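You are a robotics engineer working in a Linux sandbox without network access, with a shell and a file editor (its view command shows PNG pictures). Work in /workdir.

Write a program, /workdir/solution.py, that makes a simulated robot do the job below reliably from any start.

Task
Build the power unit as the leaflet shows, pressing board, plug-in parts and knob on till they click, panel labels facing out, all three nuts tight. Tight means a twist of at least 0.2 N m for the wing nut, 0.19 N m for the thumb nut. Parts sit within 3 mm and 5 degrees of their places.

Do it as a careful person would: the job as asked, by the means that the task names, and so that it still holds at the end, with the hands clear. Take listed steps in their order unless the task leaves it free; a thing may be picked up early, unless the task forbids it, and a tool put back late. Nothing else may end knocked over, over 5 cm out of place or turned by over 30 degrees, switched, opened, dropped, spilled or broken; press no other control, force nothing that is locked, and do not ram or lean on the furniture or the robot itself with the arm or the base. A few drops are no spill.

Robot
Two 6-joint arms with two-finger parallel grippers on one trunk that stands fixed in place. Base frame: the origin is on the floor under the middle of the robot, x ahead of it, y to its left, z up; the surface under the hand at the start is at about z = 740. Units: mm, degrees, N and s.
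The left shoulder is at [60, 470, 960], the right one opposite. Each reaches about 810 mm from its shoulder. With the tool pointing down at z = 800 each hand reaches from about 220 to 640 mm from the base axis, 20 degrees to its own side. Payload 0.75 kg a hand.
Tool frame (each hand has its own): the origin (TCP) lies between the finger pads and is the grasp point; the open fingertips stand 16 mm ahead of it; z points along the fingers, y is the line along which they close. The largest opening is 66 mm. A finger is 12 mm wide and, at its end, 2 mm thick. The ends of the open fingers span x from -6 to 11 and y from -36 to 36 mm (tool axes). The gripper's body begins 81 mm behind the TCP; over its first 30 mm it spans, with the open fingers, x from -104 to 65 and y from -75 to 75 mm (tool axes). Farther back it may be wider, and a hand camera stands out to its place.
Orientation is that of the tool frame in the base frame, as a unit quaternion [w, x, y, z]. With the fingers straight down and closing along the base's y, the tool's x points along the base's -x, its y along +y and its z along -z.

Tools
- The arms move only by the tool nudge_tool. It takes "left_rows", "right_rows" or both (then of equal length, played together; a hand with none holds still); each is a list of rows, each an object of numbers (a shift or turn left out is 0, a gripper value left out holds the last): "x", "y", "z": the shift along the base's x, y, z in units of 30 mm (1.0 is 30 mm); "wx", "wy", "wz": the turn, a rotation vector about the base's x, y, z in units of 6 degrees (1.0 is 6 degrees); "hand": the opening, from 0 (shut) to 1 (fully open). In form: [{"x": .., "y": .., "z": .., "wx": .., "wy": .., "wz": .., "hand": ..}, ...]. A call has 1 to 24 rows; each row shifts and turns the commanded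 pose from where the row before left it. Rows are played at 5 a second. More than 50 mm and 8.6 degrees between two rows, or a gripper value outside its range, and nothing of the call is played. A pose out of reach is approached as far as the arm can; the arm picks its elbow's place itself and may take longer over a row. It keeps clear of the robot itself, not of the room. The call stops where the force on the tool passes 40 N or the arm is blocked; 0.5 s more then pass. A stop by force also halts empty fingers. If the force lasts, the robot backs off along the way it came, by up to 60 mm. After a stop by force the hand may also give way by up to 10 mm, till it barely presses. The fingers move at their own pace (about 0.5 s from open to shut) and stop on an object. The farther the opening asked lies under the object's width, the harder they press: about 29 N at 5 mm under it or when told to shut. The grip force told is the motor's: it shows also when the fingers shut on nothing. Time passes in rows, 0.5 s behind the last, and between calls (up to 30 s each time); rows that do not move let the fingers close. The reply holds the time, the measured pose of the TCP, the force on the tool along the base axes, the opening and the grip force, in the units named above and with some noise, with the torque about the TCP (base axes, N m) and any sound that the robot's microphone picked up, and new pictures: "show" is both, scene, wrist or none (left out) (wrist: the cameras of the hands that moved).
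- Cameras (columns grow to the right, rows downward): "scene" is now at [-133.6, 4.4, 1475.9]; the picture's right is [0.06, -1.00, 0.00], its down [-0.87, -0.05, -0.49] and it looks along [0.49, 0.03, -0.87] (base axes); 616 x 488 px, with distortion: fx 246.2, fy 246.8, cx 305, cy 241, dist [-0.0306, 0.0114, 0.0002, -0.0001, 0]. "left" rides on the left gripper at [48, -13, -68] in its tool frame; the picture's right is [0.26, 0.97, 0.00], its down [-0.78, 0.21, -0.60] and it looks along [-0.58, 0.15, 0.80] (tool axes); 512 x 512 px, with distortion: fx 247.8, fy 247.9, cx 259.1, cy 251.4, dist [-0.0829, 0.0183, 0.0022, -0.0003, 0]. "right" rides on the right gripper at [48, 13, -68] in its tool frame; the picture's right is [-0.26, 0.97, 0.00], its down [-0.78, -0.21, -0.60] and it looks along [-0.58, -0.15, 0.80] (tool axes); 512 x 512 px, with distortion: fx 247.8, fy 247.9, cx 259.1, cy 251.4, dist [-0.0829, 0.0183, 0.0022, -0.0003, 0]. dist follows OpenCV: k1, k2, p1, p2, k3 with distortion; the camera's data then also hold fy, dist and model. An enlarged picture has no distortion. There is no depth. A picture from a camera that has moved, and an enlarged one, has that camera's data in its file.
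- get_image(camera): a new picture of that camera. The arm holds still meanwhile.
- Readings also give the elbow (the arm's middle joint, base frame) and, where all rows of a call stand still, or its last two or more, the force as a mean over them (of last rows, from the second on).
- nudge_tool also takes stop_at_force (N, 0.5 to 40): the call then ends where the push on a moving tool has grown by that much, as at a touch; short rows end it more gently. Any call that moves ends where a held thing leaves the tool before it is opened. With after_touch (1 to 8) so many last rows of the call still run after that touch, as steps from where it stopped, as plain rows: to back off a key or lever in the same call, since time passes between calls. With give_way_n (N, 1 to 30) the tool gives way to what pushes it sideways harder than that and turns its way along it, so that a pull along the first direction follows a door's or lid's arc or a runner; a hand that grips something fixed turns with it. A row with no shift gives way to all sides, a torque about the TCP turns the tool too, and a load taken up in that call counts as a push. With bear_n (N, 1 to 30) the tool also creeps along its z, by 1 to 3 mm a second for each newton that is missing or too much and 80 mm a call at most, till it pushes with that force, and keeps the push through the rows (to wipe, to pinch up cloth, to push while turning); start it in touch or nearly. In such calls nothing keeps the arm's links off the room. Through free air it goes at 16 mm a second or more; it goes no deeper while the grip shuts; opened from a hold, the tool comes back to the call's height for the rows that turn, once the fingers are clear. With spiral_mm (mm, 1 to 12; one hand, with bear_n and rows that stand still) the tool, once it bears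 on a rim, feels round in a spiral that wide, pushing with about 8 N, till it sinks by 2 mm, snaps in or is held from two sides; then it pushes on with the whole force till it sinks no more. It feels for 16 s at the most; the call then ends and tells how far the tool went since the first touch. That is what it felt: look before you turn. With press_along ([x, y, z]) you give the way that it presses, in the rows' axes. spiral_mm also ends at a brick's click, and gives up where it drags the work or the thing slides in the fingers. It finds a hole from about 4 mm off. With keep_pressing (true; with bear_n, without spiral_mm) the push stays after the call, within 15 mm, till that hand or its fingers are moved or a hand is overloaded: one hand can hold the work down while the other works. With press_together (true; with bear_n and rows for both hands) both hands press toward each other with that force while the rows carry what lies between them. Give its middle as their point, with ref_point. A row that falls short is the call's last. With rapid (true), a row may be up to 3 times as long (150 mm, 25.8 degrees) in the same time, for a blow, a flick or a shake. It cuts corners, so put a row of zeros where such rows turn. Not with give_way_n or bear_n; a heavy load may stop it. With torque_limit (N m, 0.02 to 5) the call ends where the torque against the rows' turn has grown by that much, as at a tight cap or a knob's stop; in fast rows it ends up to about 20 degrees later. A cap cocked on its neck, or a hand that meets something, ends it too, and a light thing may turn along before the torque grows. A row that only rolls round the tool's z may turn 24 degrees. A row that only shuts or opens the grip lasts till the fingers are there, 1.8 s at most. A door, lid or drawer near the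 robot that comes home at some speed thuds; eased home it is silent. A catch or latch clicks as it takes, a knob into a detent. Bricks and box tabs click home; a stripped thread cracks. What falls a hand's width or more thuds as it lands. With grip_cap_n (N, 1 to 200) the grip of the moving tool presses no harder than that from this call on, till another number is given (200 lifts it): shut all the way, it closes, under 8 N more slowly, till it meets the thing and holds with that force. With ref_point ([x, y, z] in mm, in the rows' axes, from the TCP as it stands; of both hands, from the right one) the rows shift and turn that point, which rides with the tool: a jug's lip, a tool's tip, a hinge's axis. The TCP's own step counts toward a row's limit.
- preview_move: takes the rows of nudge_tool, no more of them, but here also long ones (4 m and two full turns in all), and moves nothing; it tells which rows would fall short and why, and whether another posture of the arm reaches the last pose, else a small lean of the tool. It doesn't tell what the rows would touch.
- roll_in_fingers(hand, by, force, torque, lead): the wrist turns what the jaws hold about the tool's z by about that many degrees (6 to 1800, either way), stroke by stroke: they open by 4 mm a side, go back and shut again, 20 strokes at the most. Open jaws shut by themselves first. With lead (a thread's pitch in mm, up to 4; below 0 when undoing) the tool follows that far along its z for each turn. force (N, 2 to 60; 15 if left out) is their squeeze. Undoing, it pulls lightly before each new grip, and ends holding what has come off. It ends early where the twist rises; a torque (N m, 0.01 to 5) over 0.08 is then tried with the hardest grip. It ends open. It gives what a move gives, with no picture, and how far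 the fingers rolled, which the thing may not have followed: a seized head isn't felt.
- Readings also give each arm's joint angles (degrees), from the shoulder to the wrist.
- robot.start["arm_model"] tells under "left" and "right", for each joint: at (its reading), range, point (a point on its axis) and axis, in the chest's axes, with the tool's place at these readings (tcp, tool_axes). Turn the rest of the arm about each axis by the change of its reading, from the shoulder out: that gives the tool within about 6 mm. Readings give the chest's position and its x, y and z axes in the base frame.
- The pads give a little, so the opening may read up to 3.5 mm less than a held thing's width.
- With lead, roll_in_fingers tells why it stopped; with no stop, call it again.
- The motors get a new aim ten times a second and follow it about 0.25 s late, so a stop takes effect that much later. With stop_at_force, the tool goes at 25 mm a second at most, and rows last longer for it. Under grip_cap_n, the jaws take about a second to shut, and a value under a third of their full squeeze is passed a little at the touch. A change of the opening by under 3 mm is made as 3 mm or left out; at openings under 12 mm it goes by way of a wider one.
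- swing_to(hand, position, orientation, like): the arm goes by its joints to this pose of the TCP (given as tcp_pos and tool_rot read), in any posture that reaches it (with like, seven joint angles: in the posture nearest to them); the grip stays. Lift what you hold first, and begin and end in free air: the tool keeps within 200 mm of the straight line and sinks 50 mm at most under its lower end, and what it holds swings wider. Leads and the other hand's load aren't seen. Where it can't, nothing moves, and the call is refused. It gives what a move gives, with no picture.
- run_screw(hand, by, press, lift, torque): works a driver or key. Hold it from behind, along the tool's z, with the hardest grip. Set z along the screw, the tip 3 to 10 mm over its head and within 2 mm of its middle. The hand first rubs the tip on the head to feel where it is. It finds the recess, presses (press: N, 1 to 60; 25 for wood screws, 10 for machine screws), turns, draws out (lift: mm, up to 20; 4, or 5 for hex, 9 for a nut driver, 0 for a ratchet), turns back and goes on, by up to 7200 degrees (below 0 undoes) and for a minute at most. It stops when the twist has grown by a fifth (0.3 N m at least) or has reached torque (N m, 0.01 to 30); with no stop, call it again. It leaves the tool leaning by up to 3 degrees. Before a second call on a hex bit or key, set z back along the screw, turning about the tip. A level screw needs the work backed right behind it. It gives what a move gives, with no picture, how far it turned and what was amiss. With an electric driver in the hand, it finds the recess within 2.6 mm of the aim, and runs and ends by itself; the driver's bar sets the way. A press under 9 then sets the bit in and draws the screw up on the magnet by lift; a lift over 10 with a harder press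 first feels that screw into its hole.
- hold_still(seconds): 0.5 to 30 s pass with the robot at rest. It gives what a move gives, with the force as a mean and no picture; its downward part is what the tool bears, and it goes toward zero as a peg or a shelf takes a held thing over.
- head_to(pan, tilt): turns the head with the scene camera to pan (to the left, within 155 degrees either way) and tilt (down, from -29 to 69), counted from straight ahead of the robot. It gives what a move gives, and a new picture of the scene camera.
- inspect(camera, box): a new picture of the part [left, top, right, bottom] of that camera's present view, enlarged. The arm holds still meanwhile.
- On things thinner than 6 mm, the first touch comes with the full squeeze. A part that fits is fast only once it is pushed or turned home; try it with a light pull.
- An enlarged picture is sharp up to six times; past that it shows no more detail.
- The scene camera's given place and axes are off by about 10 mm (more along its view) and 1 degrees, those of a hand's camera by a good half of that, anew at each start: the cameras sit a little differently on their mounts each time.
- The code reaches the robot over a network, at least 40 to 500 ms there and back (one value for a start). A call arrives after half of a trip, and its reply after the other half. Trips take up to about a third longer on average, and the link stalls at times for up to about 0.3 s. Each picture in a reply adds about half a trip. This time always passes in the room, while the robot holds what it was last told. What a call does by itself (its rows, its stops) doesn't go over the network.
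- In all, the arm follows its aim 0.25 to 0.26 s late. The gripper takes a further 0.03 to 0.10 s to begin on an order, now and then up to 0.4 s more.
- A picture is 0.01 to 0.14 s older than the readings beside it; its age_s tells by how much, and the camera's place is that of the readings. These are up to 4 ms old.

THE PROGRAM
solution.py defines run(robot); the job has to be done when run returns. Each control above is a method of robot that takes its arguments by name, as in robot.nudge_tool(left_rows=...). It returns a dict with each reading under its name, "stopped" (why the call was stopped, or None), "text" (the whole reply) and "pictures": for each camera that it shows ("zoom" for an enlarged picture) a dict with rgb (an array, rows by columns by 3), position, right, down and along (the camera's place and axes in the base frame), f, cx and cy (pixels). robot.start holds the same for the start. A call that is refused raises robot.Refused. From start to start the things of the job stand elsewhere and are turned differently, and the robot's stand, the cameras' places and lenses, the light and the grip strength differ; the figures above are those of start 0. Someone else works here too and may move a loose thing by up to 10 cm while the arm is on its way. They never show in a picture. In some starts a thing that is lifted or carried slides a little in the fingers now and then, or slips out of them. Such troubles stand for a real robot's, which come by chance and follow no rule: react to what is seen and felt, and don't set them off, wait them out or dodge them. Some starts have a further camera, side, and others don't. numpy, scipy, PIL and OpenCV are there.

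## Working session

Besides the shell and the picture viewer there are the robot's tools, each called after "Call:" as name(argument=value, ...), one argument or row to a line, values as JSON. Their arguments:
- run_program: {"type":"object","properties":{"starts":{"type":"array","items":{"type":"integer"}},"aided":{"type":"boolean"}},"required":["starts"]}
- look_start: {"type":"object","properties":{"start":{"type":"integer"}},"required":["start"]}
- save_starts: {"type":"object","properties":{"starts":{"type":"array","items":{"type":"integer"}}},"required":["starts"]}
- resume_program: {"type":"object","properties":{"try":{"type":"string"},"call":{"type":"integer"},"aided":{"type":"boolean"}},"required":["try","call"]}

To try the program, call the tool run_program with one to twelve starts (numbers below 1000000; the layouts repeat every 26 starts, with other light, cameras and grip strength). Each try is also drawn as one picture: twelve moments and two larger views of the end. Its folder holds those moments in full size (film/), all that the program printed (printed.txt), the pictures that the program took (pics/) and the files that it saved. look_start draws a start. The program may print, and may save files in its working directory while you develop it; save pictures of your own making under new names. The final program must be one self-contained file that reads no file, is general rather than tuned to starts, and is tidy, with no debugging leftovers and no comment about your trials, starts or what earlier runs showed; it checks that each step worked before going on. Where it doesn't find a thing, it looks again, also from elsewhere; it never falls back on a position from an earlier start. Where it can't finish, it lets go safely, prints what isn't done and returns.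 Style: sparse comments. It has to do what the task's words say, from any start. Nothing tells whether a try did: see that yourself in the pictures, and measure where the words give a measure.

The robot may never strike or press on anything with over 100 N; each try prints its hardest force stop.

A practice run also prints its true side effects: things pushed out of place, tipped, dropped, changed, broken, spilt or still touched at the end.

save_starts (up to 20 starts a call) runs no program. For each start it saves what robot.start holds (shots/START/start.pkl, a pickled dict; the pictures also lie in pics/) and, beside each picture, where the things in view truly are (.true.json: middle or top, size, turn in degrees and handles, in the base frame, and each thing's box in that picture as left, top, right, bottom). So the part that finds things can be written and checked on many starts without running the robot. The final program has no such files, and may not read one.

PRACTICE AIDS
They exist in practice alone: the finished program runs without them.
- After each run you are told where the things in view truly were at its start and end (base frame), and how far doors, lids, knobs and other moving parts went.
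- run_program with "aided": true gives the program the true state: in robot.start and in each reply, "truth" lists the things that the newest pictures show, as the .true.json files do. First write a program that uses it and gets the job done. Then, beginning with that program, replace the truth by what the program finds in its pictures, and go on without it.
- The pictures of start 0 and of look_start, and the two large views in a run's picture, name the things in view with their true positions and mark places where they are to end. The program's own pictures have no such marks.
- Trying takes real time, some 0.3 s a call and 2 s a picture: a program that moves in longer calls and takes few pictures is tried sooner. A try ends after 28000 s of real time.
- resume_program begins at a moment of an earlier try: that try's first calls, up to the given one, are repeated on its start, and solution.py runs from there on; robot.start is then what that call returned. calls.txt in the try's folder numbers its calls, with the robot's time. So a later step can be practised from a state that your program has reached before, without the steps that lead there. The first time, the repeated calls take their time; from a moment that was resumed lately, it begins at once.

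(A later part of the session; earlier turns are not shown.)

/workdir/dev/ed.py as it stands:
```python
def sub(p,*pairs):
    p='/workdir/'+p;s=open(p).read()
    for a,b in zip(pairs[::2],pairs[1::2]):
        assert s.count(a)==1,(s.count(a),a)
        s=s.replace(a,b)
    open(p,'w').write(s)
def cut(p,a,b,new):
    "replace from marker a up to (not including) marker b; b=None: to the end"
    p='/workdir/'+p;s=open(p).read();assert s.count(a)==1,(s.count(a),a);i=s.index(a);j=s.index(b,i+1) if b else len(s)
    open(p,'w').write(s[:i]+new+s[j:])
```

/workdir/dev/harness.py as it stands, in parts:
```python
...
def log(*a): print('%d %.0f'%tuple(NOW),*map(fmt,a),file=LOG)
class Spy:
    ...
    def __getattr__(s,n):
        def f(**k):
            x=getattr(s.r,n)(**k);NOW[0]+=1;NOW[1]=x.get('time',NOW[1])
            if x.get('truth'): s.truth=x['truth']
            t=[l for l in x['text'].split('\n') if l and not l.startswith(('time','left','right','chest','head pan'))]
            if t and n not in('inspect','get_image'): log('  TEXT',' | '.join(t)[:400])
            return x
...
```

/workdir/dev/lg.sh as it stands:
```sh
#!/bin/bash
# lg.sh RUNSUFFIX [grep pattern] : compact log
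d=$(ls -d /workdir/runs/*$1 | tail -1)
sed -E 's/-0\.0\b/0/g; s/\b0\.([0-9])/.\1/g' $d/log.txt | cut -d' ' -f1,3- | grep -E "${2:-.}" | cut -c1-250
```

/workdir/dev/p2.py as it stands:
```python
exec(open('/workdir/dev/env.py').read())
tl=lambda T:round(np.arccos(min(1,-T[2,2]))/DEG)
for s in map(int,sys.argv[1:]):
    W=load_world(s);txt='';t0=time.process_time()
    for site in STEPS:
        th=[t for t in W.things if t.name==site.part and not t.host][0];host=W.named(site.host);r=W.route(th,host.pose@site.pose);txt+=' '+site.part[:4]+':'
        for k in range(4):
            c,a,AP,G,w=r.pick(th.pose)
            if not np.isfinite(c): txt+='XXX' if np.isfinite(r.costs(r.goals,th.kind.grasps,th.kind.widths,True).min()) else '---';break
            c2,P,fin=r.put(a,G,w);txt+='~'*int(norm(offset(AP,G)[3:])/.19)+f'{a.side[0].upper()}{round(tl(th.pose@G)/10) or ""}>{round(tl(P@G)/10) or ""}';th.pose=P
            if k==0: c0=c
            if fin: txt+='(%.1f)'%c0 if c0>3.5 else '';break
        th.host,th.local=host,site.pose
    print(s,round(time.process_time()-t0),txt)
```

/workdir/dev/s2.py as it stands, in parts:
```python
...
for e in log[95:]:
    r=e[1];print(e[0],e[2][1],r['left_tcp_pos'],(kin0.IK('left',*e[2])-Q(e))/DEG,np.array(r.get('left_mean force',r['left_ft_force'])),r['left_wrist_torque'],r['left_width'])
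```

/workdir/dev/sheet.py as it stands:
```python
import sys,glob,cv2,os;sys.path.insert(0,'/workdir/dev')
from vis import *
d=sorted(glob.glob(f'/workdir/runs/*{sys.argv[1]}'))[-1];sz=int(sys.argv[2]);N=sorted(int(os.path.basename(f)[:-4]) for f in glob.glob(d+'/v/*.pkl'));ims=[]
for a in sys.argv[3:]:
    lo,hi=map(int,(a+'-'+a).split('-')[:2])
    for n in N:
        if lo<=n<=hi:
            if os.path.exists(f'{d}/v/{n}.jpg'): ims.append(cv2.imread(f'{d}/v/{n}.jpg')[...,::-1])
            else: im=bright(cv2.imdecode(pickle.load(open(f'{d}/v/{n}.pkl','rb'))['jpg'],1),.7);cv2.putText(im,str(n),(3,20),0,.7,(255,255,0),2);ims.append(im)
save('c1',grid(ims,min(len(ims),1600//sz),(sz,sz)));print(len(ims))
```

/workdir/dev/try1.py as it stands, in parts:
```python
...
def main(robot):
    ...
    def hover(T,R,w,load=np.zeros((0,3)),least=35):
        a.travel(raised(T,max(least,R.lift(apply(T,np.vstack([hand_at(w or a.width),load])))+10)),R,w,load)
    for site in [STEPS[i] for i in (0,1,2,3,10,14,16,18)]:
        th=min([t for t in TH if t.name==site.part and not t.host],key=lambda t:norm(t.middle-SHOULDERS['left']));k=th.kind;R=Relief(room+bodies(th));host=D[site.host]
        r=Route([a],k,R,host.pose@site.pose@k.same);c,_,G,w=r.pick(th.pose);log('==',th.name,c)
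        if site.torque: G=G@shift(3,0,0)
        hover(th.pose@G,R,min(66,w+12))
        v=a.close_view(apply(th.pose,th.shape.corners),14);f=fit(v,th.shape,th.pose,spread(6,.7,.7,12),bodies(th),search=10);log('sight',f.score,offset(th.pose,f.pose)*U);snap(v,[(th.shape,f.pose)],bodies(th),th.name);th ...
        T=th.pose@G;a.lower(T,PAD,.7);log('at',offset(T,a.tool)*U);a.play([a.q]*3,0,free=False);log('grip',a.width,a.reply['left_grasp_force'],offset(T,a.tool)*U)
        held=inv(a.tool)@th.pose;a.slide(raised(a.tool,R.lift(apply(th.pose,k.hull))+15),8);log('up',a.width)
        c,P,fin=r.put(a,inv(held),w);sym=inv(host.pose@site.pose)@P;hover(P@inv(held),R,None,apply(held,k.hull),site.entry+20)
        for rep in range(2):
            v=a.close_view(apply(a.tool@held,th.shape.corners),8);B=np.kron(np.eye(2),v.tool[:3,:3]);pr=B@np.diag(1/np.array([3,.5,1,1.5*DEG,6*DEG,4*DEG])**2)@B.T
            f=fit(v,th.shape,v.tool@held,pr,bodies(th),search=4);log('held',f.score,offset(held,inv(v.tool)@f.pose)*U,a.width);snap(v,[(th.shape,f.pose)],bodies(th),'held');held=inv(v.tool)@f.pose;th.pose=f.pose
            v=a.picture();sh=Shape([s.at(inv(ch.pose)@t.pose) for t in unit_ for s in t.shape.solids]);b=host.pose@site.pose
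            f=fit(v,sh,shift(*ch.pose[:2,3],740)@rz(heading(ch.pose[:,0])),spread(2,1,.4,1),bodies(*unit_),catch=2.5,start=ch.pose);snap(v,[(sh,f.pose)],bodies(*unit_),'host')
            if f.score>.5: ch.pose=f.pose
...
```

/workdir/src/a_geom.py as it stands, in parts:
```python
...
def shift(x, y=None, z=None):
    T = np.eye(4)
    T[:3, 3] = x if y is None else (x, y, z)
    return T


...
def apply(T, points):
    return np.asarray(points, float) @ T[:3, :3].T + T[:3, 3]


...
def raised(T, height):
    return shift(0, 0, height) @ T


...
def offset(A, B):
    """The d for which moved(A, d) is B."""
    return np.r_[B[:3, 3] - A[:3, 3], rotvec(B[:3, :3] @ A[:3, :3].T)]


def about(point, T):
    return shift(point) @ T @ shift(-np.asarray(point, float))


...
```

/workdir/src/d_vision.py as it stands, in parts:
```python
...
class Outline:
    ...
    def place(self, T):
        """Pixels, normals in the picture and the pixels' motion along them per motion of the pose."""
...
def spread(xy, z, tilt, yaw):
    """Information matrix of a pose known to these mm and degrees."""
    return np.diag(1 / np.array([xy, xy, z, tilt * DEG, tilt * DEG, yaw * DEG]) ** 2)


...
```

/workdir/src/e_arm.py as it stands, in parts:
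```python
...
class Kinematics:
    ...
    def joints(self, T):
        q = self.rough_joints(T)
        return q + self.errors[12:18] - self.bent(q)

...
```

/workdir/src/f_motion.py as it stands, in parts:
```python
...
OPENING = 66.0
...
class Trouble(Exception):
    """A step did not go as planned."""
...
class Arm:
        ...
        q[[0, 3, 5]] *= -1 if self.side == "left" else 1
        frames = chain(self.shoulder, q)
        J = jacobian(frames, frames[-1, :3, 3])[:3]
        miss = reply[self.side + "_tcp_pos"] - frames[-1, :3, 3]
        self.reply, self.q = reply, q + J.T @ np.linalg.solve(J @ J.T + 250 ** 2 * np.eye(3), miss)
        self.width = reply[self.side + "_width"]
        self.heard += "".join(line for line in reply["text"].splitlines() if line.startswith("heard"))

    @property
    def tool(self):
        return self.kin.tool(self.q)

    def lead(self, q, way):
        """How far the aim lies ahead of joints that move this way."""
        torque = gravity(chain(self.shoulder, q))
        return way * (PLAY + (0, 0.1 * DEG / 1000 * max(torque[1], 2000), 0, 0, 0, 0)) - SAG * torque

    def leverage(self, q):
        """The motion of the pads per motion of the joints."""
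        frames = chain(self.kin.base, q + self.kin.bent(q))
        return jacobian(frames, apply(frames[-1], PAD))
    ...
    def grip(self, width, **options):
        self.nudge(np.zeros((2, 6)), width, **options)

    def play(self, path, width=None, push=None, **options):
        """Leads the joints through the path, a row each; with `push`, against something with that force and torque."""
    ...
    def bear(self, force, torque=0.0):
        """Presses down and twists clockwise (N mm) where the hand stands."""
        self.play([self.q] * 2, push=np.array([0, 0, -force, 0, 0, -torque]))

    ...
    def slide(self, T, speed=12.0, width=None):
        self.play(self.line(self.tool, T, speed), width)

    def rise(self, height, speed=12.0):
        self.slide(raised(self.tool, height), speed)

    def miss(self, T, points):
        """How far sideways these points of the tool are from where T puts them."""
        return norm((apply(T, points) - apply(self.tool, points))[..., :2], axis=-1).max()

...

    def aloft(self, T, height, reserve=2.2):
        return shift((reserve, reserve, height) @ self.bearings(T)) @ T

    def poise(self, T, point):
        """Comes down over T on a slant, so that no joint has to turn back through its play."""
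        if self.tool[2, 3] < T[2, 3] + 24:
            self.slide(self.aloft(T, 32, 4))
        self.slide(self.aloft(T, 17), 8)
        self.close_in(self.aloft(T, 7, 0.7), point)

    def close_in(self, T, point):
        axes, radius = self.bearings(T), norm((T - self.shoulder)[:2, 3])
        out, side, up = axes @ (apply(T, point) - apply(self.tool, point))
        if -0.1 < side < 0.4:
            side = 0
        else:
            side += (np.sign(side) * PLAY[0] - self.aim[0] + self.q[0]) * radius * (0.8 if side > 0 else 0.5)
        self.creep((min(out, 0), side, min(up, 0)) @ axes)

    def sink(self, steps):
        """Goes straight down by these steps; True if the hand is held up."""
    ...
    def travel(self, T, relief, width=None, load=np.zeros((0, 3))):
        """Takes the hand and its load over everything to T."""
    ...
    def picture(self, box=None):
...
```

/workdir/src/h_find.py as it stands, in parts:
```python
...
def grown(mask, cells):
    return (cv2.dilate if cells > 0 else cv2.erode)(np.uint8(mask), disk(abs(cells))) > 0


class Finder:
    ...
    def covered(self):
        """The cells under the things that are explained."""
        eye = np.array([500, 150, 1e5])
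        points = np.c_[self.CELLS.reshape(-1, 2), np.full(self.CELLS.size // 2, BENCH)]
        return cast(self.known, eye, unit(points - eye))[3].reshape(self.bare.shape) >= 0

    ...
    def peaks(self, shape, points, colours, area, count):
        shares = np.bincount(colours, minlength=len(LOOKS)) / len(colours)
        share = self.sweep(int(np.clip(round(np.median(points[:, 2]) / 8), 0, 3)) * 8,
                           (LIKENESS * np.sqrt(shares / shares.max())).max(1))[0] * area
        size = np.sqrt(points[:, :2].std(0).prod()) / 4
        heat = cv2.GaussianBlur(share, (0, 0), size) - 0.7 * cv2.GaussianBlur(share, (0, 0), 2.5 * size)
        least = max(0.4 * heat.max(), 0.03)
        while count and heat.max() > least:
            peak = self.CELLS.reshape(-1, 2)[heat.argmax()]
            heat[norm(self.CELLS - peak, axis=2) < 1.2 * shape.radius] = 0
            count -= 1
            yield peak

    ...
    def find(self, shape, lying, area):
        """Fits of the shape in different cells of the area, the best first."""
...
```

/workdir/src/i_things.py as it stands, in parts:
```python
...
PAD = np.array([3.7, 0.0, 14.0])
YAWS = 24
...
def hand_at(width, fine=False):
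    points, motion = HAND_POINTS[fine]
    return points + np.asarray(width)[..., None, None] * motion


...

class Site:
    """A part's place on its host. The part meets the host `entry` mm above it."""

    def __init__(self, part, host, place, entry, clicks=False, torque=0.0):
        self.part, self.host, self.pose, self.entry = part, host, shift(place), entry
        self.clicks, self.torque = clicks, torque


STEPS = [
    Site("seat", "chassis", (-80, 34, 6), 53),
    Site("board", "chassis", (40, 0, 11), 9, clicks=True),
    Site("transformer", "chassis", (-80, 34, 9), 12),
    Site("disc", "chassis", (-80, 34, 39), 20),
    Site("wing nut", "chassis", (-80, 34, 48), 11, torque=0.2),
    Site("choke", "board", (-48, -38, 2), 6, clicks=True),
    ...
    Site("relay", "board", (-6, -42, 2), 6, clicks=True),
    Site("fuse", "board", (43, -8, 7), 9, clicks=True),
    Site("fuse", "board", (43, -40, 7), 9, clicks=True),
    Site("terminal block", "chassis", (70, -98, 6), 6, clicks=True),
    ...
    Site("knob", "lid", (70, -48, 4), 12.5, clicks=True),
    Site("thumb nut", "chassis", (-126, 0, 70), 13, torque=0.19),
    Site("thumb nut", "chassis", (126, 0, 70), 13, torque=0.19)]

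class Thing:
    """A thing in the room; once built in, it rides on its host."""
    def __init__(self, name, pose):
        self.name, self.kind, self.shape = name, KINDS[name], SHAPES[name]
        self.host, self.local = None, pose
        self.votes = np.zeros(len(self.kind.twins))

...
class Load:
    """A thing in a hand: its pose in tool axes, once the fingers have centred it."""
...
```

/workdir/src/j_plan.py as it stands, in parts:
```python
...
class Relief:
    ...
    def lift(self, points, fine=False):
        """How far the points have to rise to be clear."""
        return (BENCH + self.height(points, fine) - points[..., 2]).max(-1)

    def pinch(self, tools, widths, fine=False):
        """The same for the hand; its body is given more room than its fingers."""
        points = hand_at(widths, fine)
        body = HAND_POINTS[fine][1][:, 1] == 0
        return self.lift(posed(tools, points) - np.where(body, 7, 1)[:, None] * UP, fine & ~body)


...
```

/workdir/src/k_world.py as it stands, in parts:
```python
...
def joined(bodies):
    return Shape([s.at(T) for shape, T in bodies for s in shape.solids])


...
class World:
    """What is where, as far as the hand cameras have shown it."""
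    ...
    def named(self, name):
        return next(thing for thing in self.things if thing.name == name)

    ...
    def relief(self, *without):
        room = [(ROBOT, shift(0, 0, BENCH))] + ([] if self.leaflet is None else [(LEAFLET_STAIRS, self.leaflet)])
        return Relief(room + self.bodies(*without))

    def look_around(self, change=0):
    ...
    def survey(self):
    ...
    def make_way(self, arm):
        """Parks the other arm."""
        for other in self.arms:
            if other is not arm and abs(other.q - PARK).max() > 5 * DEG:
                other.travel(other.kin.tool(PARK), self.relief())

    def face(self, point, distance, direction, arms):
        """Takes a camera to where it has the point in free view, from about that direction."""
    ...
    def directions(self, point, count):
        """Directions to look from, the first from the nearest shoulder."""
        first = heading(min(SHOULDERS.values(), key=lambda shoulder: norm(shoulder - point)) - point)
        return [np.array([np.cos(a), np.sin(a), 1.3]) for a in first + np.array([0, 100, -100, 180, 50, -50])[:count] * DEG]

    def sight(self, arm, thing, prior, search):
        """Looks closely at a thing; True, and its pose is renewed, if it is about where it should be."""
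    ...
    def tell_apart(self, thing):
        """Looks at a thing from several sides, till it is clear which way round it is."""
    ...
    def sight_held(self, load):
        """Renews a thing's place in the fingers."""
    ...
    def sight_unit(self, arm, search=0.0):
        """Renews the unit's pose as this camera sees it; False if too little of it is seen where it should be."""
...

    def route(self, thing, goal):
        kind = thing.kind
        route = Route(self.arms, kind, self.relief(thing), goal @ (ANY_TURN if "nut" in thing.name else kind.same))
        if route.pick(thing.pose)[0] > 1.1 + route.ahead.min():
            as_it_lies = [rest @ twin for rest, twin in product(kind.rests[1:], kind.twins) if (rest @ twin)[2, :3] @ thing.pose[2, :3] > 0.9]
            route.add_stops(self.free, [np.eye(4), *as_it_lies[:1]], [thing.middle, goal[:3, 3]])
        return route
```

```bash
cd /workdir && cat > src/m_build.py <<'EOF'


# ---------------------------------------------------------------- handling parts

AIM_SHIFTS = np.array([(0, 0, 0), (0, 0, 0), (-1.2, 0, 0), (1.2, 0, 0), (0, 1.2, 0), (0, -1.2, 0), (-2.4, 0, 0), (2.4, 0, 0)])


class Hands:
    def __init__(self, robot):
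        self.arms = [Arm(robot, side) for side in SHOULDERS]
        self.world, self.load = World(self.arms), None

    def opening(self, T, width, relief, most):
        """The widest opening that leaves the fingers clear of the neighbours."""
        return next((min(width + room, OPENING) for room in range(most, 5, -2)
                     if relief.pinch(T, min(width + room, OPENING), True) < 0), width + 5)

    def hover(self, arm, T, relief, least, width=None):
        points = self.load.hull if self.load else np.zeros((0, 3))
        height = max(least, relief.lift(apply(T, np.vstack([hand_at(width or arm.width), points]))) + 12)
        self.world.make_way(arm)
        arm.travel(arm.aloft(T, height, 3.5), relief, width, points)

    def pick(self, thing, route):
        world = self.world
        for _ in range(6):
            if not thing.told and not world.tell_apart(thing):
                world.search(thing)
                continue
            cost, arm, approach, grasp, width = route.pick(thing.pose)
            if arm is None:
                raise Trouble(f"no way to grip the {thing.name} and bring it there")
            planned = thing.pose @ approach
            log("== pick", thing.name, cost, arm.side, width, np.arccos(-planned[2, 2] * 0.9999) / DEG)  #D
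            self.hover(arm, planned, world.relief(), 35, self.opening(planned, width, route.relief, 30))
            if not world.sight(arm, thing, RESTING, 10):
                world.search(thing)
            elif (abs(offset(planned, thing.pose @ approach)) < np.repeat((14, 12 * DEG), 3)).all():
                break
        else:
            raise Trouble(f"lost sight of the {thing.name}")
        T = thing.pose @ approach
        arm.slide(arm.aloft(T, arm.tool[2, 3] - T[2, 3] - 6, 1.5))
        arm.poise(T, PAD, 0.6)
        arm.close_in(T, PAD)
        log("at", offset(T, arm.tool) * U)  #D
        if arm.tool[2, 3] > T[2, 3] + 3:
            raise Trouble(f"the fingers do not get down round the {thing.name}")
        arm.grip(0)
        log("grip", arm.width, arm.reply[arm.side + "_grasp_force"])  #D
        self.load = Load(arm, thing, grasp, width)
        if not self.load.held or abs(arm.width + 1.2 - width) > 3.5:
            self.let_go(route.relief)
            raise Trouble(f"a poor grip on the {thing.name}")
        arm.rise(max(route.relief.lift(apply(thing.pose, thing.kind.hull), True), 0) + 18, 8)
        self.check_load()

    def check_load(self):
        if not self.load.held or not self.world.sight_held(self.load):
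            raise Trouble(f"the {self.load.thing.name} has slipped")

    def let_go(self, relief):
        load, arm = self.load, self.load.arm
        arm.bear(0)
        if not load.thing.host:
            load.thing.pose = arm.tool @ load.pose
        self.load = None
        arm.grip(self.opening(arm.tool, max(load.width, arm.width), relief, 14))
        arm.rise(40, 10)

    def set_down(self, pose, relief):
        load, arm = self.load, self.load.arm
        self.hover(arm, pose @ inv(load.pose), relief, 32)
        self.check_load()
        T = pose @ inv(load.pose)
        arm.poise(raised(T, -2), PAD, 0)
        met = arm.sink([2.5] * 6)
        log("down", met, offset(T, arm.tool) * U)  #D
        self.let_go(relief)
        load.thing.pose = pose
        if not met:
            raise Trouble("the bench was not felt")

    def aim(self, site, local, relief):
        """Holds the part over its site, ever anew and a little elsewhere. Yields the tool's pose with the part in place."""
        world, load, arm = self.world, self.load, self.load.arm
        host, base = world.named(site.host), np.zeros(3)
        marks = load.thing.kind.hull * (1, 1, 0) * (len(load.thing.kind.same) < YAWS and not site.torque)

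        def seated():
            return host.pose @ local @ inv(load.pose)

        self.hover(arm, host.pose @ shift(site.shy) @ local @ inv(load.pose), relief, site.entry + 34)
        for change in AIM_SHIFTS:
            self.check_load()
            if not world.sight_unit(arm, 8) and load.thing.shape.radius < 70:
                world.search(world.named("chassis"))
                raise Trouble("the unit has been moved")
            aside = shift(seated()[:3, :3] @ change * (1, 1, 0) + (site.entry + 2) * UP)
            for again in range(3):
                arm.poise(aside @ seated(), load.pose[:3, 3])
                if not again:
                    self.check_load()
                    world.sight_unit(arm)
                arm.close_in(aside @ seated(), load.pose[:3, 3])
                log("at", offset(aside @ seated() @ load.pose, arm.tool @ load.pose) * U)  #D
                if arm.miss(aside @ seated(), apply(load.pose, marks)) < 0.7 + 0.2 * again:
                    break
            yield seated()
            arm.slide(arm.aloft(seated(), site.entry + 34, 3), 8)
        raise Trouble(f"the {site.part} does not go in")

    def feed(self, site, T):
        """Lowers the part into its site, feeling its way; True if it has got past the entry."""
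        arm = self.load.arm

        def height():
            return (arm.tool @ self.load.pose - T @ self.load.pose)[2, 3]

        for _ in range(3):
            long = max(height() - 16, 0)
            arm.sink([3, 3, 3, *[long / (long // 12 + 1)] * int(np.ceil(long / 12)), 3, 3, 3, 3, 3])
            before = height()
            log("sunk", offset(T @ self.load.pose, arm.tool @ self.load.pose) * U)  #D
            if before < site.snug:
                return True
            pivot = (arm.tool @ self.load.pose)[:3, 3]
            wiggle = np.array([1, -1, 1, -1, 0]) * min(3 * DEG, 1.5 / self.load.thing.shape.radius)
            arm.play([arm.kin.joints(about(pivot, rz(a)) @ arm.tool) for a in wiggle], push=np.r_[-3 * UP, 0, 0, 0])
            log("wiggled", offset(T @ self.load.pose, arm.tool @ self.load.pose) * U)  #D
            if height() > before - 1.2:
                break
        return height() < site.snug

    def insert(self, site, local, relief):
        load, arm = self.load, self.load.arm
        for T in self.aim(site, local, relief):
            arm.heard = ""
            if self.feed(site, T):
                break
        if site.torque:
            self.tighten(site, T)
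        for force in (8, 14, 20, 26) if site.clicks else ():
            if not arm.clicked:
                arm.bear(force)
                log("push", force, offset(T @ load.pose, arm.tool @ load.pose) * U, np.array(arm.reply[arm.side + "_ft_force"]))  #D
        self.let_go(relief)

    def build(self, site):
        world, host = self.world, self.world.named(site.host)
        thing = min((thing for thing in world.things if thing.name == site.part and not thing.host),
                    key=lambda thing: norm(thing.middle - host.middle))
        route = world.route(thing, host.pose @ site.pose)
        for _ in range(6):
            if not self.load:
                self.pick(thing, route)
            cost, pose, there = route.put(self.load.arm, inv(self.load.pose), self.load.width)
            log("put", cost, there, pose[:3, 3])  #D
            if there:
                break
            self.set_down(pose, route.relief)
        arm, local = self.load.arm, inv(host.pose) @ pose
        self.insert(site, local, route.relief)
        world.sight_unit(arm)
        world.sight(arm, thing, spread(2, 2, 3, 3), 4)
        log("check", offset(host.pose @ local, thing.pose) * U, arm.heard)  #D
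        thing.host, thing.local = host, local
EOF
python - <<'EOF'
exec(open('/workdir/dev/ed.py').read())
cut('src/f_motion.py','    def poise(','    def close_in','''    def poise(self, T, point, slant=1.0):
        """Comes down over T on a slant, so that no joint has to turn back through its play."""
        if self.tool[2, 3] < T[2, 3] + 24:
            self.slide(self.aloft(T, 32, 3.5 * slant))
        self.slide(self.aloft(T, 17, 2.2 * slant), 8)
        self.close_in(self.aloft(T, 7, 0.7 * slant), point)

''')
sub('src/f_motion.py','reserve=2.2','reserve','''    def lead(self''','''    @property
    def clicked(self):
        return "click" in self.heard or "snap" in self.heard

    def lead(self''')
cut('src/i_things.py','class Site:','STEPS =','''class Site:
    """A part's place on its host. The part meets the host `entry` mm above it, and has found its way in
    when less than `snug` mm are left. It comes down from a little aside (`shy`) if a wall is near."""

    def __init__(self, part, host, place, entry, snug=3.5, clicks=False, torque=0.0, shy=(0, 0, 0)):
        self.part, self.host, self.pose, self.entry, self.snug = part, host, shift(place), entry, snug
        self.clicks, self.torque, self.shy = clicks, torque, shy


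''')
sub('src/i_things.py','(40, 0, 11), 9, clicks=True','(40, 0, 11), 9, 5, clicks=True, shy=(-8, 0, 0)','(43, -8, 7), 9,','(43, -8, 7), 13, 7,','(43, -40, 7), 9,','(43, -40, 7), 13, 7,','11, torque','11, 14, torque','(-126, 0, 70), 13,','(-126, 0, 70), 13, 16,','(126, 0, 70), 13,','(126, 0, 70), 13, 16,')
EOF
cat >> dev/harness.py <<'EOF'
def note(*a): log(*a)
def dump(H,i):
    W=H.world;pickle.dump(dict(i=i,arms=[(a.kin.mount,a.kin.errors,a.aim,a.balance,a.lens) for a in H.arms],leaflet=W.leaflet,free=W.free,
      things=[(t.name,t.local,t.host and W.things.index(t.host),t.votes) for t in W.things]),open(f'state{NOW[0]}.pkl','wb'));log('#### STATE',i,STEPS[i].part if i<len(STEPS) else '')
def restore(H,path):
    d=pickle.load(open(path,'rb'));W=H.world;W.leaflet,W.free=d['leaflet'],d['free'];W.things=[Thing(*t[:2]) for t in d['things']];NOW[0]=int(path.split('state')[-1][:-4])
    for t,(_,_,h,v) in zip(W.things,d['things']): t.host,t.votes=None if h is None else W.things[h],v
    for a,x in zip(H.arms,d['arms']): a.kin.mount,a.kin.errors,a.aim,a.balance,a.lens=x
    return d['i']
EOF
sed -i "s/('time','left','right','chest','head pan')/('time','left','right','chest','head pan')/" dev/harness.py; grep -c "left joints" runs/023_start0/log.txt
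cat > solution.py <<'EOF'
exec(open('/workdir/dev/harness.py').read())
def run(robot):
  try:
    H=Hands(Spy(robot));H.world.survey()
    for i in range(18):
        if i==4: continue
        dump(H,i);H.build(STEPS[i])
    dump(H,18)
  except Exception: log(traceback.format_exc())
EOF
```

```text
0
```

Call:
run_program(
  starts=[18],
  aided=true,
)

```text
start 18: the program ran to its end; ended at 117 s after 58 calls; force stops 0; side effects: none; picture: runs/024_start18/film.png
truly, at the start (base frame, mm): unit chassis middle [485.0, 267.0, 781.0], turned -83.0 degrees; white transformer seat middle [249.0, 358.0, 747.0], turned 154.0 degrees; ring transformer middle [286.0, 263.0, 755.0], turned -88.0 degrees; clamp disc middle [205.0, -28.0, 744.0], turned 129.0 degrees; case fan middle [617.0, -126.0, 765.0], turned 140.0 degrees; white front panel middle [490.0, 555.0, 775.0], turned -90.0 degrees; black rear panel middle [530.0, 555.0, 775.0], turned -90.0 degrees; unit lid middle [332.0, 626.0, 753.0], turned 112.0 degrees; main board middle [491.0, 15.0, 752.0], turned -84.0 degrees; blue capacitor middle [303.0, 119.0, 752.0], turned -13.0 degrees; blue capacitor middle [371.0, 19.0, 752.0], turned -64.0 degrees; yellow choke middle [543.0, -244.0, 751.0], turned -172.0 degrees; red relay middle [304.0, -66.0, 751.0], turned -142.0 degrees; black heat sink middle [600.0, 26.0, 756.0], turned -86.0 degrees; white fuse middle [276.0, 25.0, 755.0], turned -90.0 degrees; white fuse middle [312.0, 25.0, 755.0], turned -90.0 degrees
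truly, at the end (base frame, mm): unit chassis middle [485.0, 267.0, 781.0], turned -83.0 degrees; white transformer seat middle [305.0, 334.0, 747.0], turned 155.0 degrees; ring transformer middle [286.0, 263.0, 755.0], turned -88.0 degrees; clamp disc middle [205.0, -28.0, 744.0], turned 129.0 degrees; case fan middle [617.0, -126.0, 765.0], turned 140.0 degrees; white front panel middle [490.0, 555.0, 775.0], turned -90.0 degrees; black rear panel middle [530.0, 555.0, 775.0], turned -90.0 degrees; unit lid middle [332.0, 626.0, 753.0], turned 112.0 degrees; main board middle [491.0, 15.0, 752.0], turned -84.0 degrees; blue capacitor middle [303.0, 119.0, 752.0], turned -13.0 degrees; blue capacitor middle [371.0, 19.0, 752.0], turned -64.0 degrees; yellow choke middle [543.0, -244.0, 751.0], turned -172.0 degrees; red relay middle [304.0, -66.0, 751.0], turned -142.0 degrees; black heat sink middle [600.0, 26.0, 756.0], turned -86.0 degrees; white fuse middle [276.0, 25.0, 755.0], turned -90.0 degrees; white fuse middle [312.0, 25.0, 755.0], turned -90.0 degrees
```

```bash
cd /workdir && dev/lg.sh start18 | tail -n +20 | head -120
```

```text
56 disc 87/45
56 fan 82/52
56 heat  65
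56 wing  76
56 #### STATE 0 seat
56 == pick seat .30 left 20 .84
58 sight seat .03 .45 613 [11.2 -5.4 -.2 .1 .3 -2.9]
58 Traceback (most recent call last):
 File "solution.py", line 7, in run
   dump(H,i);H.build(STEPS[i])
             ~~~~~~~^^^^^^^^^^
 File "/workdir/src/m_build.py", line 156, in build
   self.pick(thing, route)
   ~~~~~~~~~^^^^^^^^^^^^^^
 File "/workdir/src/m_build.py", line 37, in pick
   world.search(thing)
   ^^^^^^^^^^^^
AttributeError: object has no attribute 'search'
```

```bash
cd /workdir && python - <<'EOF'
exec(open('/workdir/dev/ed.py').read())
sub('src/k_world.py','''    def route(self''','''    def search(self, thing):
        """Finds a thing again that is not where it was: nearby first, then anywhere."""
        chassis, last, views = self.named("chassis"), thing.middle, []
        whole = [other for other in self.things if other is thing or thing is chassis and other.host]
        shape = joined([(other.shape, inv(thing.pose) @ other.pose) for other in whole])
        directions, last[2] = self.directions(last, 6), BENCH + 10
        for looks, reach in ((directions[:3], 150), (directions[3:], 250), ([], 2000)):
            for direction in looks:
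                views.append(self.face(last, 270 + shape.radius, direction, self.arms).picture())
            if not looks:
                self.make_way(None)
                views += self.look_around()
            finder = self.finder(views, *whole)
            near = norm(finder.CELLS - last[:2], axis=2) < reach
            fits = finder.find(shape, thing.kind.rests, near & grown(self.free, -1) & ~finder.covered())
            heights = self.relief(*whole).height(finder.CELLS, True)
            for floor in (6, 13, 70) if thing.fallen and not (fits and fits[0].score > 0.66) else ():
                area = near & grown(grown(heights == floor, -1), 8)
                fits += finder.find(shape, [raised(rest, floor) for rest in thing.kind.rests], area)
            log("search", thing.name, [(round(f.score, 2), apply(f.pose, shape.middle).round()) for f in fits])  #D
            best = max(fits, key=lambda f: f.score, default=None)
            if best and best.score > 0.52:
                thing.pose, thing.votes, thing.fallen = best.pose, 0 * thing.votes, False
                return
        raise Trouble(f"the {thing.name} is not to be found")

    def route(self''')
sub('src/h_find.py','/ 8), 0, 3)','/ 8), 0, 10)')
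sub('src/i_things.py','self.host, self.local = None, pose','self.host, self.local, self.fallen = None, pose, False')
EOF
cat > dev/go.sh <<'EOF'
#!/bin/bash
# go.sh [STATEFILE|-] 'python list of step numbers'
cat > /workdir/solution.py <<EOT
exec(open('/workdir/dev/harness.py').read())
def run(robot):
  try:
    H=Hands(Spy(robot))
    H.world.survey() if '$1'=='-' else restore(H,'/workdir/runs/$1.pkl')
    for i in $2:
        dump(H,i);H.build(STEPS[i])
    dump(H,i+1)
    $3
  except Exception: log(traceback.format_exc())
EOT
EOF
chmod +x dev/go.sh; dev/go.sh 024_start18/state56 '[0,1,2,3,*range(5,18)]'; sed -n '54,59p' runs/024_start18/calls.txt | cut -c1-100
```

```text
54 83.4 s get_image
55 89.0 s nudge_tool
56 90.2 s nudge_tool
57 116.8 s nudge_tool
58 117.0 s inspect
```

Call:
resume_program(
  try="024_start18",
  call=56,
  aided=true,
)

```text
start 18: the program ran to its end; ended at 1056 s after 796 calls; force stops 0; side effects: wj terminal is still touched; picture: runs/025_start18/film.png
truly, at the start (base frame, mm): unit chassis middle [485.0, 267.0, 781.0], turned -83.0 degrees; white transformer seat middle [249.0, 358.0, 747.0], turned 154.0 degrees; ring transformer middle [286.0, 263.0, 755.0], turned -88.0 degrees; clamp disc middle [205.0, -28.0, 744.0], turned 129.0 degrees; case fan middle [617.0, -126.0, 765.0], turned 140.0 degrees; white front panel middle [490.0, 555.0, 775.0], turned -90.0 degrees; black rear panel middle [530.0, 555.0, 775.0], turned -90.0 degrees; unit lid middle [332.0, 626.0, 753.0], turned 112.0 degrees; main board middle [491.0, 15.0, 752.0], turned -84.0 degrees; blue capacitor middle [303.0, 119.0, 752.0], turned -13.0 degrees; blue capacitor middle [371.0, 19.0, 752.0], turned -64.0 degrees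; yellow choke middle [543.0, -244.0, 751.0], turned -172.0 degrees; red relay middle [304.0, -66.0, 751.0], turned -142.0 degrees; black heat sink middle [600.0, 26.0, 756.0], turned -86.0 degrees; white fuse middle [276.0, 25.0, 755.0], turned -90.0 degrees; white fuse middle [312.0, 25.0, 755.0], turned -90.0 degrees
truly, at the end (base frame, mm): unit chassis middle [484.0, 267.0, 781.0], turned -83.0 degrees; white transformer seat middle [523.0, 352.0, 753.0], turned 131.0 degrees; ring transformer middle [524.0, 351.0, 764.0], turned -118.0 degrees; clamp disc middle [522.0, 352.0, 783.0], turned 93.0 degrees; case fan middle [617.0, -126.0, 765.0], turned 140.0 degrees; white front panel middle [490.0, 555.0, 775.0], turned -90.0 degrees; black rear panel middle [530.0, 555.0, 775.0], turned -90.0 degrees; unit lid middle [332.0, 626.0, 753.0], turned 112.0 degrees; main board middle [503.0, 229.0, 764.0], turned -83.0 degrees; blue capacitor middle [499.0, 279.0, 776.0], turned -83.0 degrees; blue capacitor middle [536.0, 283.0, 776.0], turned -83.0 degrees; yellow choke middle [459.0, 271.0, 765.0], turned -83.0 degrees; red relay middle [461.0, 229.0, 770.0], turned -84.0 degrees; black heat sink middle [547.0, 200.0, 770.0], turned -82.0 degrees; white fuse middle [469.0, 181.0, 770.0], turned -82.0 degrees; white fuse middle [501.0, 186.0, 770.0], turned -83.0 degrees
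```

```bash
cd /workdir && ls runs | tail -1; dev/lg.sh 'start18*' | head -150
```

```text
025_start18
56 #### STATE 0 seat
56 == pick seat .30 left 20 .84
58 sight seat .82 .97 612 [15.0 -6.5 -1.0 .2 .1 -3.1]
58 == pick seat .24 left 20 .84
60 sight seat .00 .06 609 [.0 .0 .0 .0 .0 .0]
66 search seat [(.95, array([313., 329., 747.]))]
66 == pick seat .09 left 20 .82
68 sight seat .80 .97 613 [-.3 -.4 -.1 .2 .2 2.9]
72 at [-.4 .2 .4 -.3 .2 .4]
73 grip 18.40 33.00
75 held .64 548 [-.5 .1 .1 -.6 -.1 .0] 18.40
75 put .03 True [518.5 352.8 745.6]
77 held .81 545 [0 .0 .1 .0 -.1 0] 18.40
78 unit .77 351 [.1 .4 .3 .2 0 .0]
81 held .80 545 [.0 0 0 0 0 0] 18.40
82 unit .76 330 [-.2 -.1 .1 0 -.2 0]
83 at [-.6 -1.0 .5 -.1 -.2 .0]
87 at [.6 -.5 -.6 0 0 -.6]
92 sunk [.7 -.9 33.6 -.2 -.2 -.5]
93 wiggled [.7 -.8 33.6 -.2 -.3 -.9]
95 held .80 545 [.1 0 -.1 .2 .5 0] 18.40
96 unit .75 352 [.2 0 .1 .1 .2 .1]
99 held .82 546 [.0 .0 0 0 .0 -.1] 18.40
100 unit .75 323 [-.1 -.1 0 -.2 -.1 -.1]
101 at [.3 .6 .3 .2 0 .1]
112 sunk [1.1 .2 -.6 .1 -.3 .3]
116 unit .76 367 [.0 -.1 .3 -.1 0 0]
117 sight seat .79 .97 559 [-.1 -.4 .4 .2 .2 .2]
117 check [.7 -.1 -.1 .2 .1 .5] 
117 #### STATE 1 board
117 == pick board 1.08 left 22 19.94
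119 sight board .85 .49 616 [-.2 -.7 -.2 -.3 -.1 -.1]
123 at [-.1 .6 -1.2 .1 -.1 -.2]
124 grip 21.20 32.60
126 held .84 530 [.3 .0 0 -.2 .2 -.3] 21.20
126 put .84 True [499.4 229.5 751.6]
128 held .85 530 [0 0 0 .0 -.1 .0] 21.20
129 unit .86 116 [.3 -.2 -.3 .1 0 .0]
132 held .85 528 [0 0 0 .0 0 0] 21.20
133 unit .75 179 [-1.0 .4 .2 .1 -.1 .2]
134 at [4.1 -1.5 2.8 -.4 -.1 .1]
138 at [0 -.9 -.2 .0 -.1 .0]
142 at [-.6 .1 -.4 -.2 -.1 -.2]
146 sunk [.4 -.4 1.5 -.4 -.1 .2]
147 push 8 [.5 -.6 1.3 -.4 -.2 .3] [-4.9 2.3 12.1]
148   TEXT heard: snap
148 push 14 [.7 0 .3 -.3 .0 .5] [-3.1 1.6 15.5]
152 unit .86 275 [.4 -.3 -.1 -.2 .1 -.1]
153 sight board .88 .54 613 [0 .0 .0 .0 .1 .0]
153 check [.2 0 .5 -.2 .0 .5] heard: snap
153 #### STATE 2 transformer
153 == pick transformer .07 left 54 1.12
155 sight transformer .47 .77 585 [.3 .5 -.6 .4 -.4 1.6]
159 at [.5 .7 -.6 -.1 -.1 -.4]
160 grip 53.40 33.00
162 held .48 589 [1.3 -.1 -1.7 -.3 -.9 .6] 53.40
162 put .03 True [518.1 352.6 749.4]
164 held .49 589 [0 0 -.1 -.1 -.2 1.2] 53.40
165 unit .79 275 [.4 .3 .1 0 .0 -.1]
168 held .49 590 [0 -.1 0 .3 0 .5] 53.40
169 unit .73 326 [-.1 0 0 .0 .0 0]
170 at [-.3 .2 -.1 -.4 .0 -.7]
176 sunk [.9 .2 1.5 -.5 -.3 -.8]
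180 unit .73 382 [.0 -.1 .2 0 0 .0]
181 sight transformer .47 .75 589 [.5 -1.8 -1.6 -.6 .5 .1]
181 check [1.3 -1.5 .1 -1.1 .2 -.9] 
181 #### STATE 3 disc
181 == pick disc 1.00 left 46 19.63
183 sight disc .96 .93 437 [.6 .3 -.5 -.2 .1 4.3]
187 at [.3 .7 .4 -.2 .5 -.1]
188 grip 43.90 33.30
190 held .95 470 [.3 0 -.3 .0 -.3 -.4] 43.90
190 put .79 True [518.5 352.8 779.6]
192 held .87 472 [.0 .0 0 .0 .4 -.1] 43.90
193 unit .69 319 [-.4 -.3 .6 -.4 -.3 -.2]
196 held .75 473 [.0 0 -.1 .3 .3 .1] 43.90
197 unit .65 335 [.2 0 -.1 -.1 .2 .1]
198 at [-.3 1.0 1.5 -.2 .4 -.7]
202 at [0 0 -.2 .0 0 -.2]
210 sunk [-.1 .4 -.6 0 -.2 -.3]
214 unit .71 326 [-.2 -.2 .0 .1 0 0]
215 sight disc .96 .94 496 [-.5 -.5 .1 .2 .6 .4]
215 check [-.3 .1 -.5 .1 .4 .1] 
215 #### STATE 5 choke
218 sight choke .44 .48 534 [1.0 .6 -1.0 .0 -.2 -5.8]
224 search choke [(.67, array([ 541., -243.,  750.]))]
226 sight choke .43 .51 520 [1.1 .3 -.7 -.1 -.4 1.5]
232 search choke [(.68, array([ 541., -243.,  750.]))]
234 sight choke .44 .51 520 [1.1 .6 -.5 -.2 -.5 .9]
240 search choke [(.75, array([ 541., -243.,  750.]))]
242 sight choke .70 .56 533 [0 .1 -.1 .0 .5 1.1]
242 evidence [12.5 .5] [2.8 -4.5]
242 votes [19.3 .0]
244 sight choke .63 .53 533 [.2 -.4 .4 -.5 -.9 -.4]
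244 evidence [24.9 4.9] [6.7 -6.5]
244 votes [52.6 .0]
244 == pick choke 1.61 right 25 19.43
246 sight choke .72 .55 525 [-.1 .3 -.1 -.1 .3 .1]
250 at [.1 -.8 -.1 .2 .3 .0]
251 grip 25.10 32.80
253 held .59 475 [.0 .0 -.1 -.2 -.6 -.1] 25.10
253 put 1.35 False [432.0 56.0 740.0]
255 held .59 474 [.0 .0 -.1 -.1 -.2 0] 25.10
260 down True [.4 -1.1 .1 -.2 -.4 0]
263 == pick choke .04 left 25 .81
266 sight choke .77 .55 525 [-.2 -1.5 .0 .4 -.3 -.4]
270 at [.1 .0 .1 .1 0 -.3]
271 grip 25.10 33.10
273 held .67 468 [.4 .0 .1 -.1 .2 .3] 25.10
273 put .03 True [455.4 272.2 753.9]
275 held .56 468 [0 .0 0 0 -.1 -.1] 25.10
276 unit .73 325 [.1 .3 -.7 .3 .4 .6]
279 held .58 468 [.0 .0 .1 -.1 .2 0] 25.10
280 unit .73 337 [-.1 .0 .2 .1 0 .0]
281 at [3.9 -2.1 2.6 -.2 -.3 -.2]
285 at [.1 .6 .2 -.1 .0 .2]
289 sunk [.4 -.1 .9 -.2 -.1 .3]
290 push 8 [.2 .0 .7 -.2 0 .2] [-4.9 2.4 13.4]
291   TEXT heard: snap
291 push 14 [.2 .2 -.2 -.1 0 .3] [.9 -.7 16.7]
295 unit .75 365 [0 -.1 .1 -.1 .1 -.4]
296 sight choke .69 .56 467 [-.5 -.3 .4 .1 .1 .2]
296 check [-.3 -.3 .4 .2 0 .7] heard: snap
296 #### STATE 6 capacitor
298 sight capacitor .89 .57 414 [-.3 .4 .0 .2 .1 -.6]
298 evidence [194.9 146.5 158.2 40.5] [44.0 4.0 -7.8 -22.2]
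298 votes [88.5 .0 -.1 -132.1]
298 == pick capacitor 3.07 left 23.50 42.13
300 sight capacitor .74 .60 518 [.9 -.6 .3 .1 -.7 .2]
304 at [-.7 .9 .5 .2 .3 -.2]
305 grip 22.10 32.50
307 held .72 498 [.4 .3 .0 -.9 -.3 -.5] 22.10
307 put 4.88 False [496.0 -53.6 753.2]
309 held .67 498 [0 -.1 0 .2 -.1 .0] 22.10
314 down True [.1 -.6 .7 -.4 .1 .1]
317 == pick capacitor 3.01 left 23.50 42.02
319 sight capacitor .83 .29 515 [1.4 -1.3 .9 .4 .1 .9]
327 search capacitor [(.71, array([497., -34., 752.]))]
330 sight capacitor .78 .68 416 [.1 .1 1.2 -.3 -.2 -1.2]
330 evidence [264.7 213.9 214.8 51.2] [40.6 2.7 -8.6 -25.1]
330 votes [88.7 .0 -10.5 -190.5]
330 == pick capacitor 3.03 left 23.50 42.39
333 sight capacitor .85 .33 511 [-.6 .2 .3 .7 .1 -.1]
337 at [-.6 .7 -1.7 -.3 .3 .1]
338 grip 22.10 33.10
340 held .68 495 [.0 .1 .1 .0 -.4 -.6] 22.10
340 put 2.13 False [288.0 216.0 740.0]
342 held .64 505 [-.1 .0 .3 -.3 .1 .3] 22.10
346 down True [2.3 1.1 18.8 -.1 .2 -.1]
349 == pick capacitor .01 left 23.50 .81
```

```bash
cd /workdir; dev/lg.sh 025_start18 | tail -n +151 | grep -vE " (held|unit|grip|votes|at|TEXT heard:) " | cut -c1-110 | head -150
```

```text
351 sight capacitor .71 .70 492 [1.0 2.4 .6 -.1 -.3 -.2]
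358 put .03 True [495.0 279.1 753.6]
373 sunk [.2 .0 2.8 .3 -.3 .1]
374 push 8 [.3 -.2 2.6 .2 -.3 .1] [-1.7 .8 11.3]
375 push 14 [-.2 .2 2.0 .1 -.1 .3] [.1 .4 16.0]
376 push 20 [-.3 0 .6 .1 -.1 .2] [6.1 -2.8 21.8]
381 sight capacitor .72 .69 455 [.1 -.3 1.5 .4 -.7 .1]
381 check [-.3 -.1 2.2 .3 -.8 .3] heard: snap
381 #### STATE 7 capacitor
383 sight capacitor .72 .66 407 [-.2 .0 .7 .1 -.1 -.4]
383 evidence [217.3 148.5 184.1 25.6] [33.1 -.8 20.0 -29.5]
383 == pick capacitor 3.07 right 23.50 42.13
386 sight capacitor .79 .68 456 [.3 .0 -.6 -.7 .3 .0]
393 put 2.19 False [336.0 136.0 740.0]
399 down True [-.5 -1.0 -.3 -.1 -.2 .1]
402 == pick capacitor .01 left 23.50 .81
405 sight capacitor .72 .65 499 [.1 -1.1 .9 -.2 -.2 .1]
412 put .02 True [532.5 284.0 753.8]
430 sunk [.7 -.4 6.5 -.1 -.2 .0]
431 wiggled [-.1 .6 6.1 .2 -.1 .1]
449 sunk [.3 -.3 5.9 .3 -.3 .1]
450 wiggled [-.2 -.1 5.7 .1 -.1 .1]
463 sunk [.9 .4 6.7 .2 0 .4]
464 wiggled [-.4 .4 5.5 .4 .2 .5]
475 sunk [-.6 -.1 2.3 -.1 -.5 -.1]
476 push 8 [-.2 -.2 1.9 .0 -.4 .1] [-8.7 3.6 14.1]
477 push 14 [0 -.2 .7 .1 -.4 0] [-.2 .4 18.5]
482 sight capacitor .62 .64 451 [-1.3 .9 1.9 1.8 1.0 .2]
482 check [-1.7 1.0 2.8 2.0 .7 .2] heard: snap
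482 #### STATE 8 heat sink
482 == pick heat sink 3.78 left 50 40.91
485 sight heat sink .64 .55 419 [-.1 .1 .6 -.2 .6 0]
492 put 1.77 False [396.0 44.0 740.0]
500 down True [-.8 .7 -.6 .2 -.4 .4]
503 == pick heat sink .04 left 30 .81
505 sight heat sink .52 .49 461 [-1.2 .3 0 .0 -.1 .1]
512 put .03 True [543.5 200.9 754.5]
531 sunk [1.4 -.6 5.4 0 -.4 -.2]
532 wiggled [-.2 .4 2.3 .0 0 -.1]
533 sunk [.1 .2 2.0 0 -.1 .0]
534 push 8 [.7 -.1 1.7 -.1 -.2 .1] [-2.4 1.5 9.6]
535 push 14 [.8 -.1 1.4 -.2 -.2 .1] [6.6 -5.0 18.2]
536 push 20 [.8 -.2 .3 -.3 -.2 .1] [9.8 -6.6 23.8]
541 sight heat sink .50 .52 450 [-.1 .1 .3 .0 -.3 .7]
541 check [.5 -.1 .6 -.6 -.4 .9] heard: snap
541 #### STATE 9 relay
544 sight relay .77 .71 555 [0 .0 -.5 -1.7 2.4 .5]
544 evidence [16.2 4.1] [3.7 -4.6]
544 == pick relay 4.09 right 28 1.18
546 sight relay .81 .84 549 [.2 .3 -.2 -.3 -.4 -.6]
553 put 4.09 False [432.0 -11.9 751.3]
559 down True [-.3 .7 1.3 -.1 .2 -.1]
562 == pick relay 3.09 right 28 42.48
565 sight relay .72 .91 550 [.8 3.2 -1.1 2.4 .1 -.1]
572 put 1.98 False [396.0 40.0 740.0]
579 down True [-1.5 .1 0 .1 -.5 -.2]
582 == pick relay .02 left 20 .81
585 sight relay .72 .62 480 [-1.2 .5 .3 -.5 -1.2 .7]
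592 put .05 True [456.7 230.0 754.1]
608 sunk [.5 -.1 1.6 0 -.2 -.3]
609 push 8 [.4 0 1.4 .1 -.2 -.2] [-5.6 3.4 13.3]
610 push 14 [.4 -.1 1.2 .3 -.3 -.2] [-1.6 .6 18.0]
611 push 20 [.3 -.1 .3 .4 -.4 -.1] [4.4 -2.3 24.0]
616 sight relay .73 .73 442 [.1 -.5 .3 .3 -.3 -.3]
616 check [.2 -.7 1.3 .4 -.6 -.5] heard: snap
616 #### STATE 10 fuse
616 == pick fuse .33 left 14 1.05
618 sight fuse .84 .88 383 [.2 .2 -.4 .8 -.1 .0]
625 put .33 True [496.7 185.9 758.3]
641 sunk [.6 .2 7.8 -.1 -.1 .3]
642 wiggled [.5 .1 7.4 -.1 -.2 -.1]
659 sunk [.5 .9 5.9 -.1 0 .2]
660 push 8 [.4 .6 5.6 -.1 0 .3] [-2.2 1.3 11.5]
661 push 14 [.6 .5 3.1 -.1 0 .5] [4.4 -3.3 16.8]
662 push 20 [.6 .3 2.1 -.1 0 .5] [2.6 -.4 24.2]
663 push 26 [.9 .7 -2.4 -.1 0 .5] [5.8 -3.2 24.2]
668 sight fuse .85 .78 517 [.0 .8 5.4 10.1 -2.8 -.5]
668 check [.7 1.5 3.6 10.0 -2.8 .1] 
668 #### STATE 11 fuse
668 == pick fuse .33 left 14 1.05
670 sight fuse .93 .90 427 [.1 0 -.2 .5 -.1 -.1]
677 put .33 True [464.6 182.3 758.3]
699 sunk [.4 .0 5.8 -.2 -.4 .5]
700 push 8 [.3 .1 5.0 -.2 -.4 .5] [-4.9 2.2 13.3]
701 push 14 [.5 -.2 2.4 -.1 -.5 .3] [2.0 -1.1 15.8]
702 push 20 [.5 -.3 2.2 -.2 -.4 .4] [-1.2 1.1 23.0]
703 push 26 [.4 .3 -1.5 -.2 -.3 .4] [6.4 -5.5 24.3]
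708 sight fuse .86 .85 518 [-.4 .9 5.7 10.3 -.5 .2]
708 check [.4 1.2 4.3 10.2 -1.0 .6] 
708 #### STATE 12 terminal block
711 sight terminal block .37 .77 472 [-.7 -1.1 2.2 1.2 1.3 .7]
711 evidence [135.0 .8] [-3.0 -35.0]
711 == pick terminal block 2.98 right 40 38.25
713 sight terminal block .35 .80 476 [.6 .6 -3.3 .4 -.4 -.6]
720 put 2.27 False [396.0 36.0 740.0]
727 down True [-2.2 -1.1 .4 .1 .6 -.4]
730 == pick terminal block .06 left 14 .81
733 sight terminal block .49 .68 582 [-1.3 .7 2.2 .8 -.3 -1.1]
740 put .03 True [405.4 188.0 746.5]
749 sunk [0 .3 7.2 1.9 -1.3 -.7]
750 wiggled [-.2 .9 6.9 2.1 -1.2 -.6]
760 sunk [-.4 -.1 6.8 .6 -1.3 -.5]
761 wiggled [-.4 .0 6.6 .6 -1.2 -.7]
771 sunk [1.7 -2.0 7.6 1.6 -1.0 -.7]
772 wiggled [1.5 -2.3 7.6 1.6 -1.0 -.7]
790 sunk [.2 1.3 7.0 -.4 -.2 -.4]
791 wiggled [-.4 2.5 6.5 -.1 -.1 -.1]
808 sunk [5.4 -2.9 11.7 -.2 -.6 -.3]
809 wiggled [5.6 -2.8 11.6 -.7 -.6 -.3]
822 sunk [-.5 -.6 10.5 .1 -.1 -.3]
823 wiggled [-.3 .1 10.1 -.2 -.1 -.4]
836 sunk [.4 -2.0 10.9 .3 .0 -.5]
837 wiggled [.2 -1.8 10.7 .2 0 -.4]
850 sunk [.2 2.5 11.1 .3 -.3 .0]
851 wiggled [.4 2.5 11.2 .4 .0 -.4]
852 Traceback (most recent call last):
 File "solution.py", line 7, in run
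   dump(H,i);H.build(STEPS[i])
             ~~~~~~~^^^^^^^^^^
 File "/workdir/src/m_build.py", line 163, in build
   self.insert(site, local, route.relief)
   ~~~~~~~~~~~^^^^^^^^^^^^^^^^^^^^^^^^^^^
 File "/workdir/src/m_build.py", line 137, in insert
   for T in self.aim(site, local, relief):
            ~~~~~~~~^^^^^^^^^^^^^^^^^^^^^
 File "/workdir/src/m_build.py", line 111, in aim
   raise Trouble(f"the {site.part} does not go in")
<run_path>.Trouble: terminal block does not go in
```

```bash
cd /workdir && python dev/sheet.py 025_start18 400 218 242 319 341-342 381 482 668 708 711 713 733 744-746
```

```text
12
```

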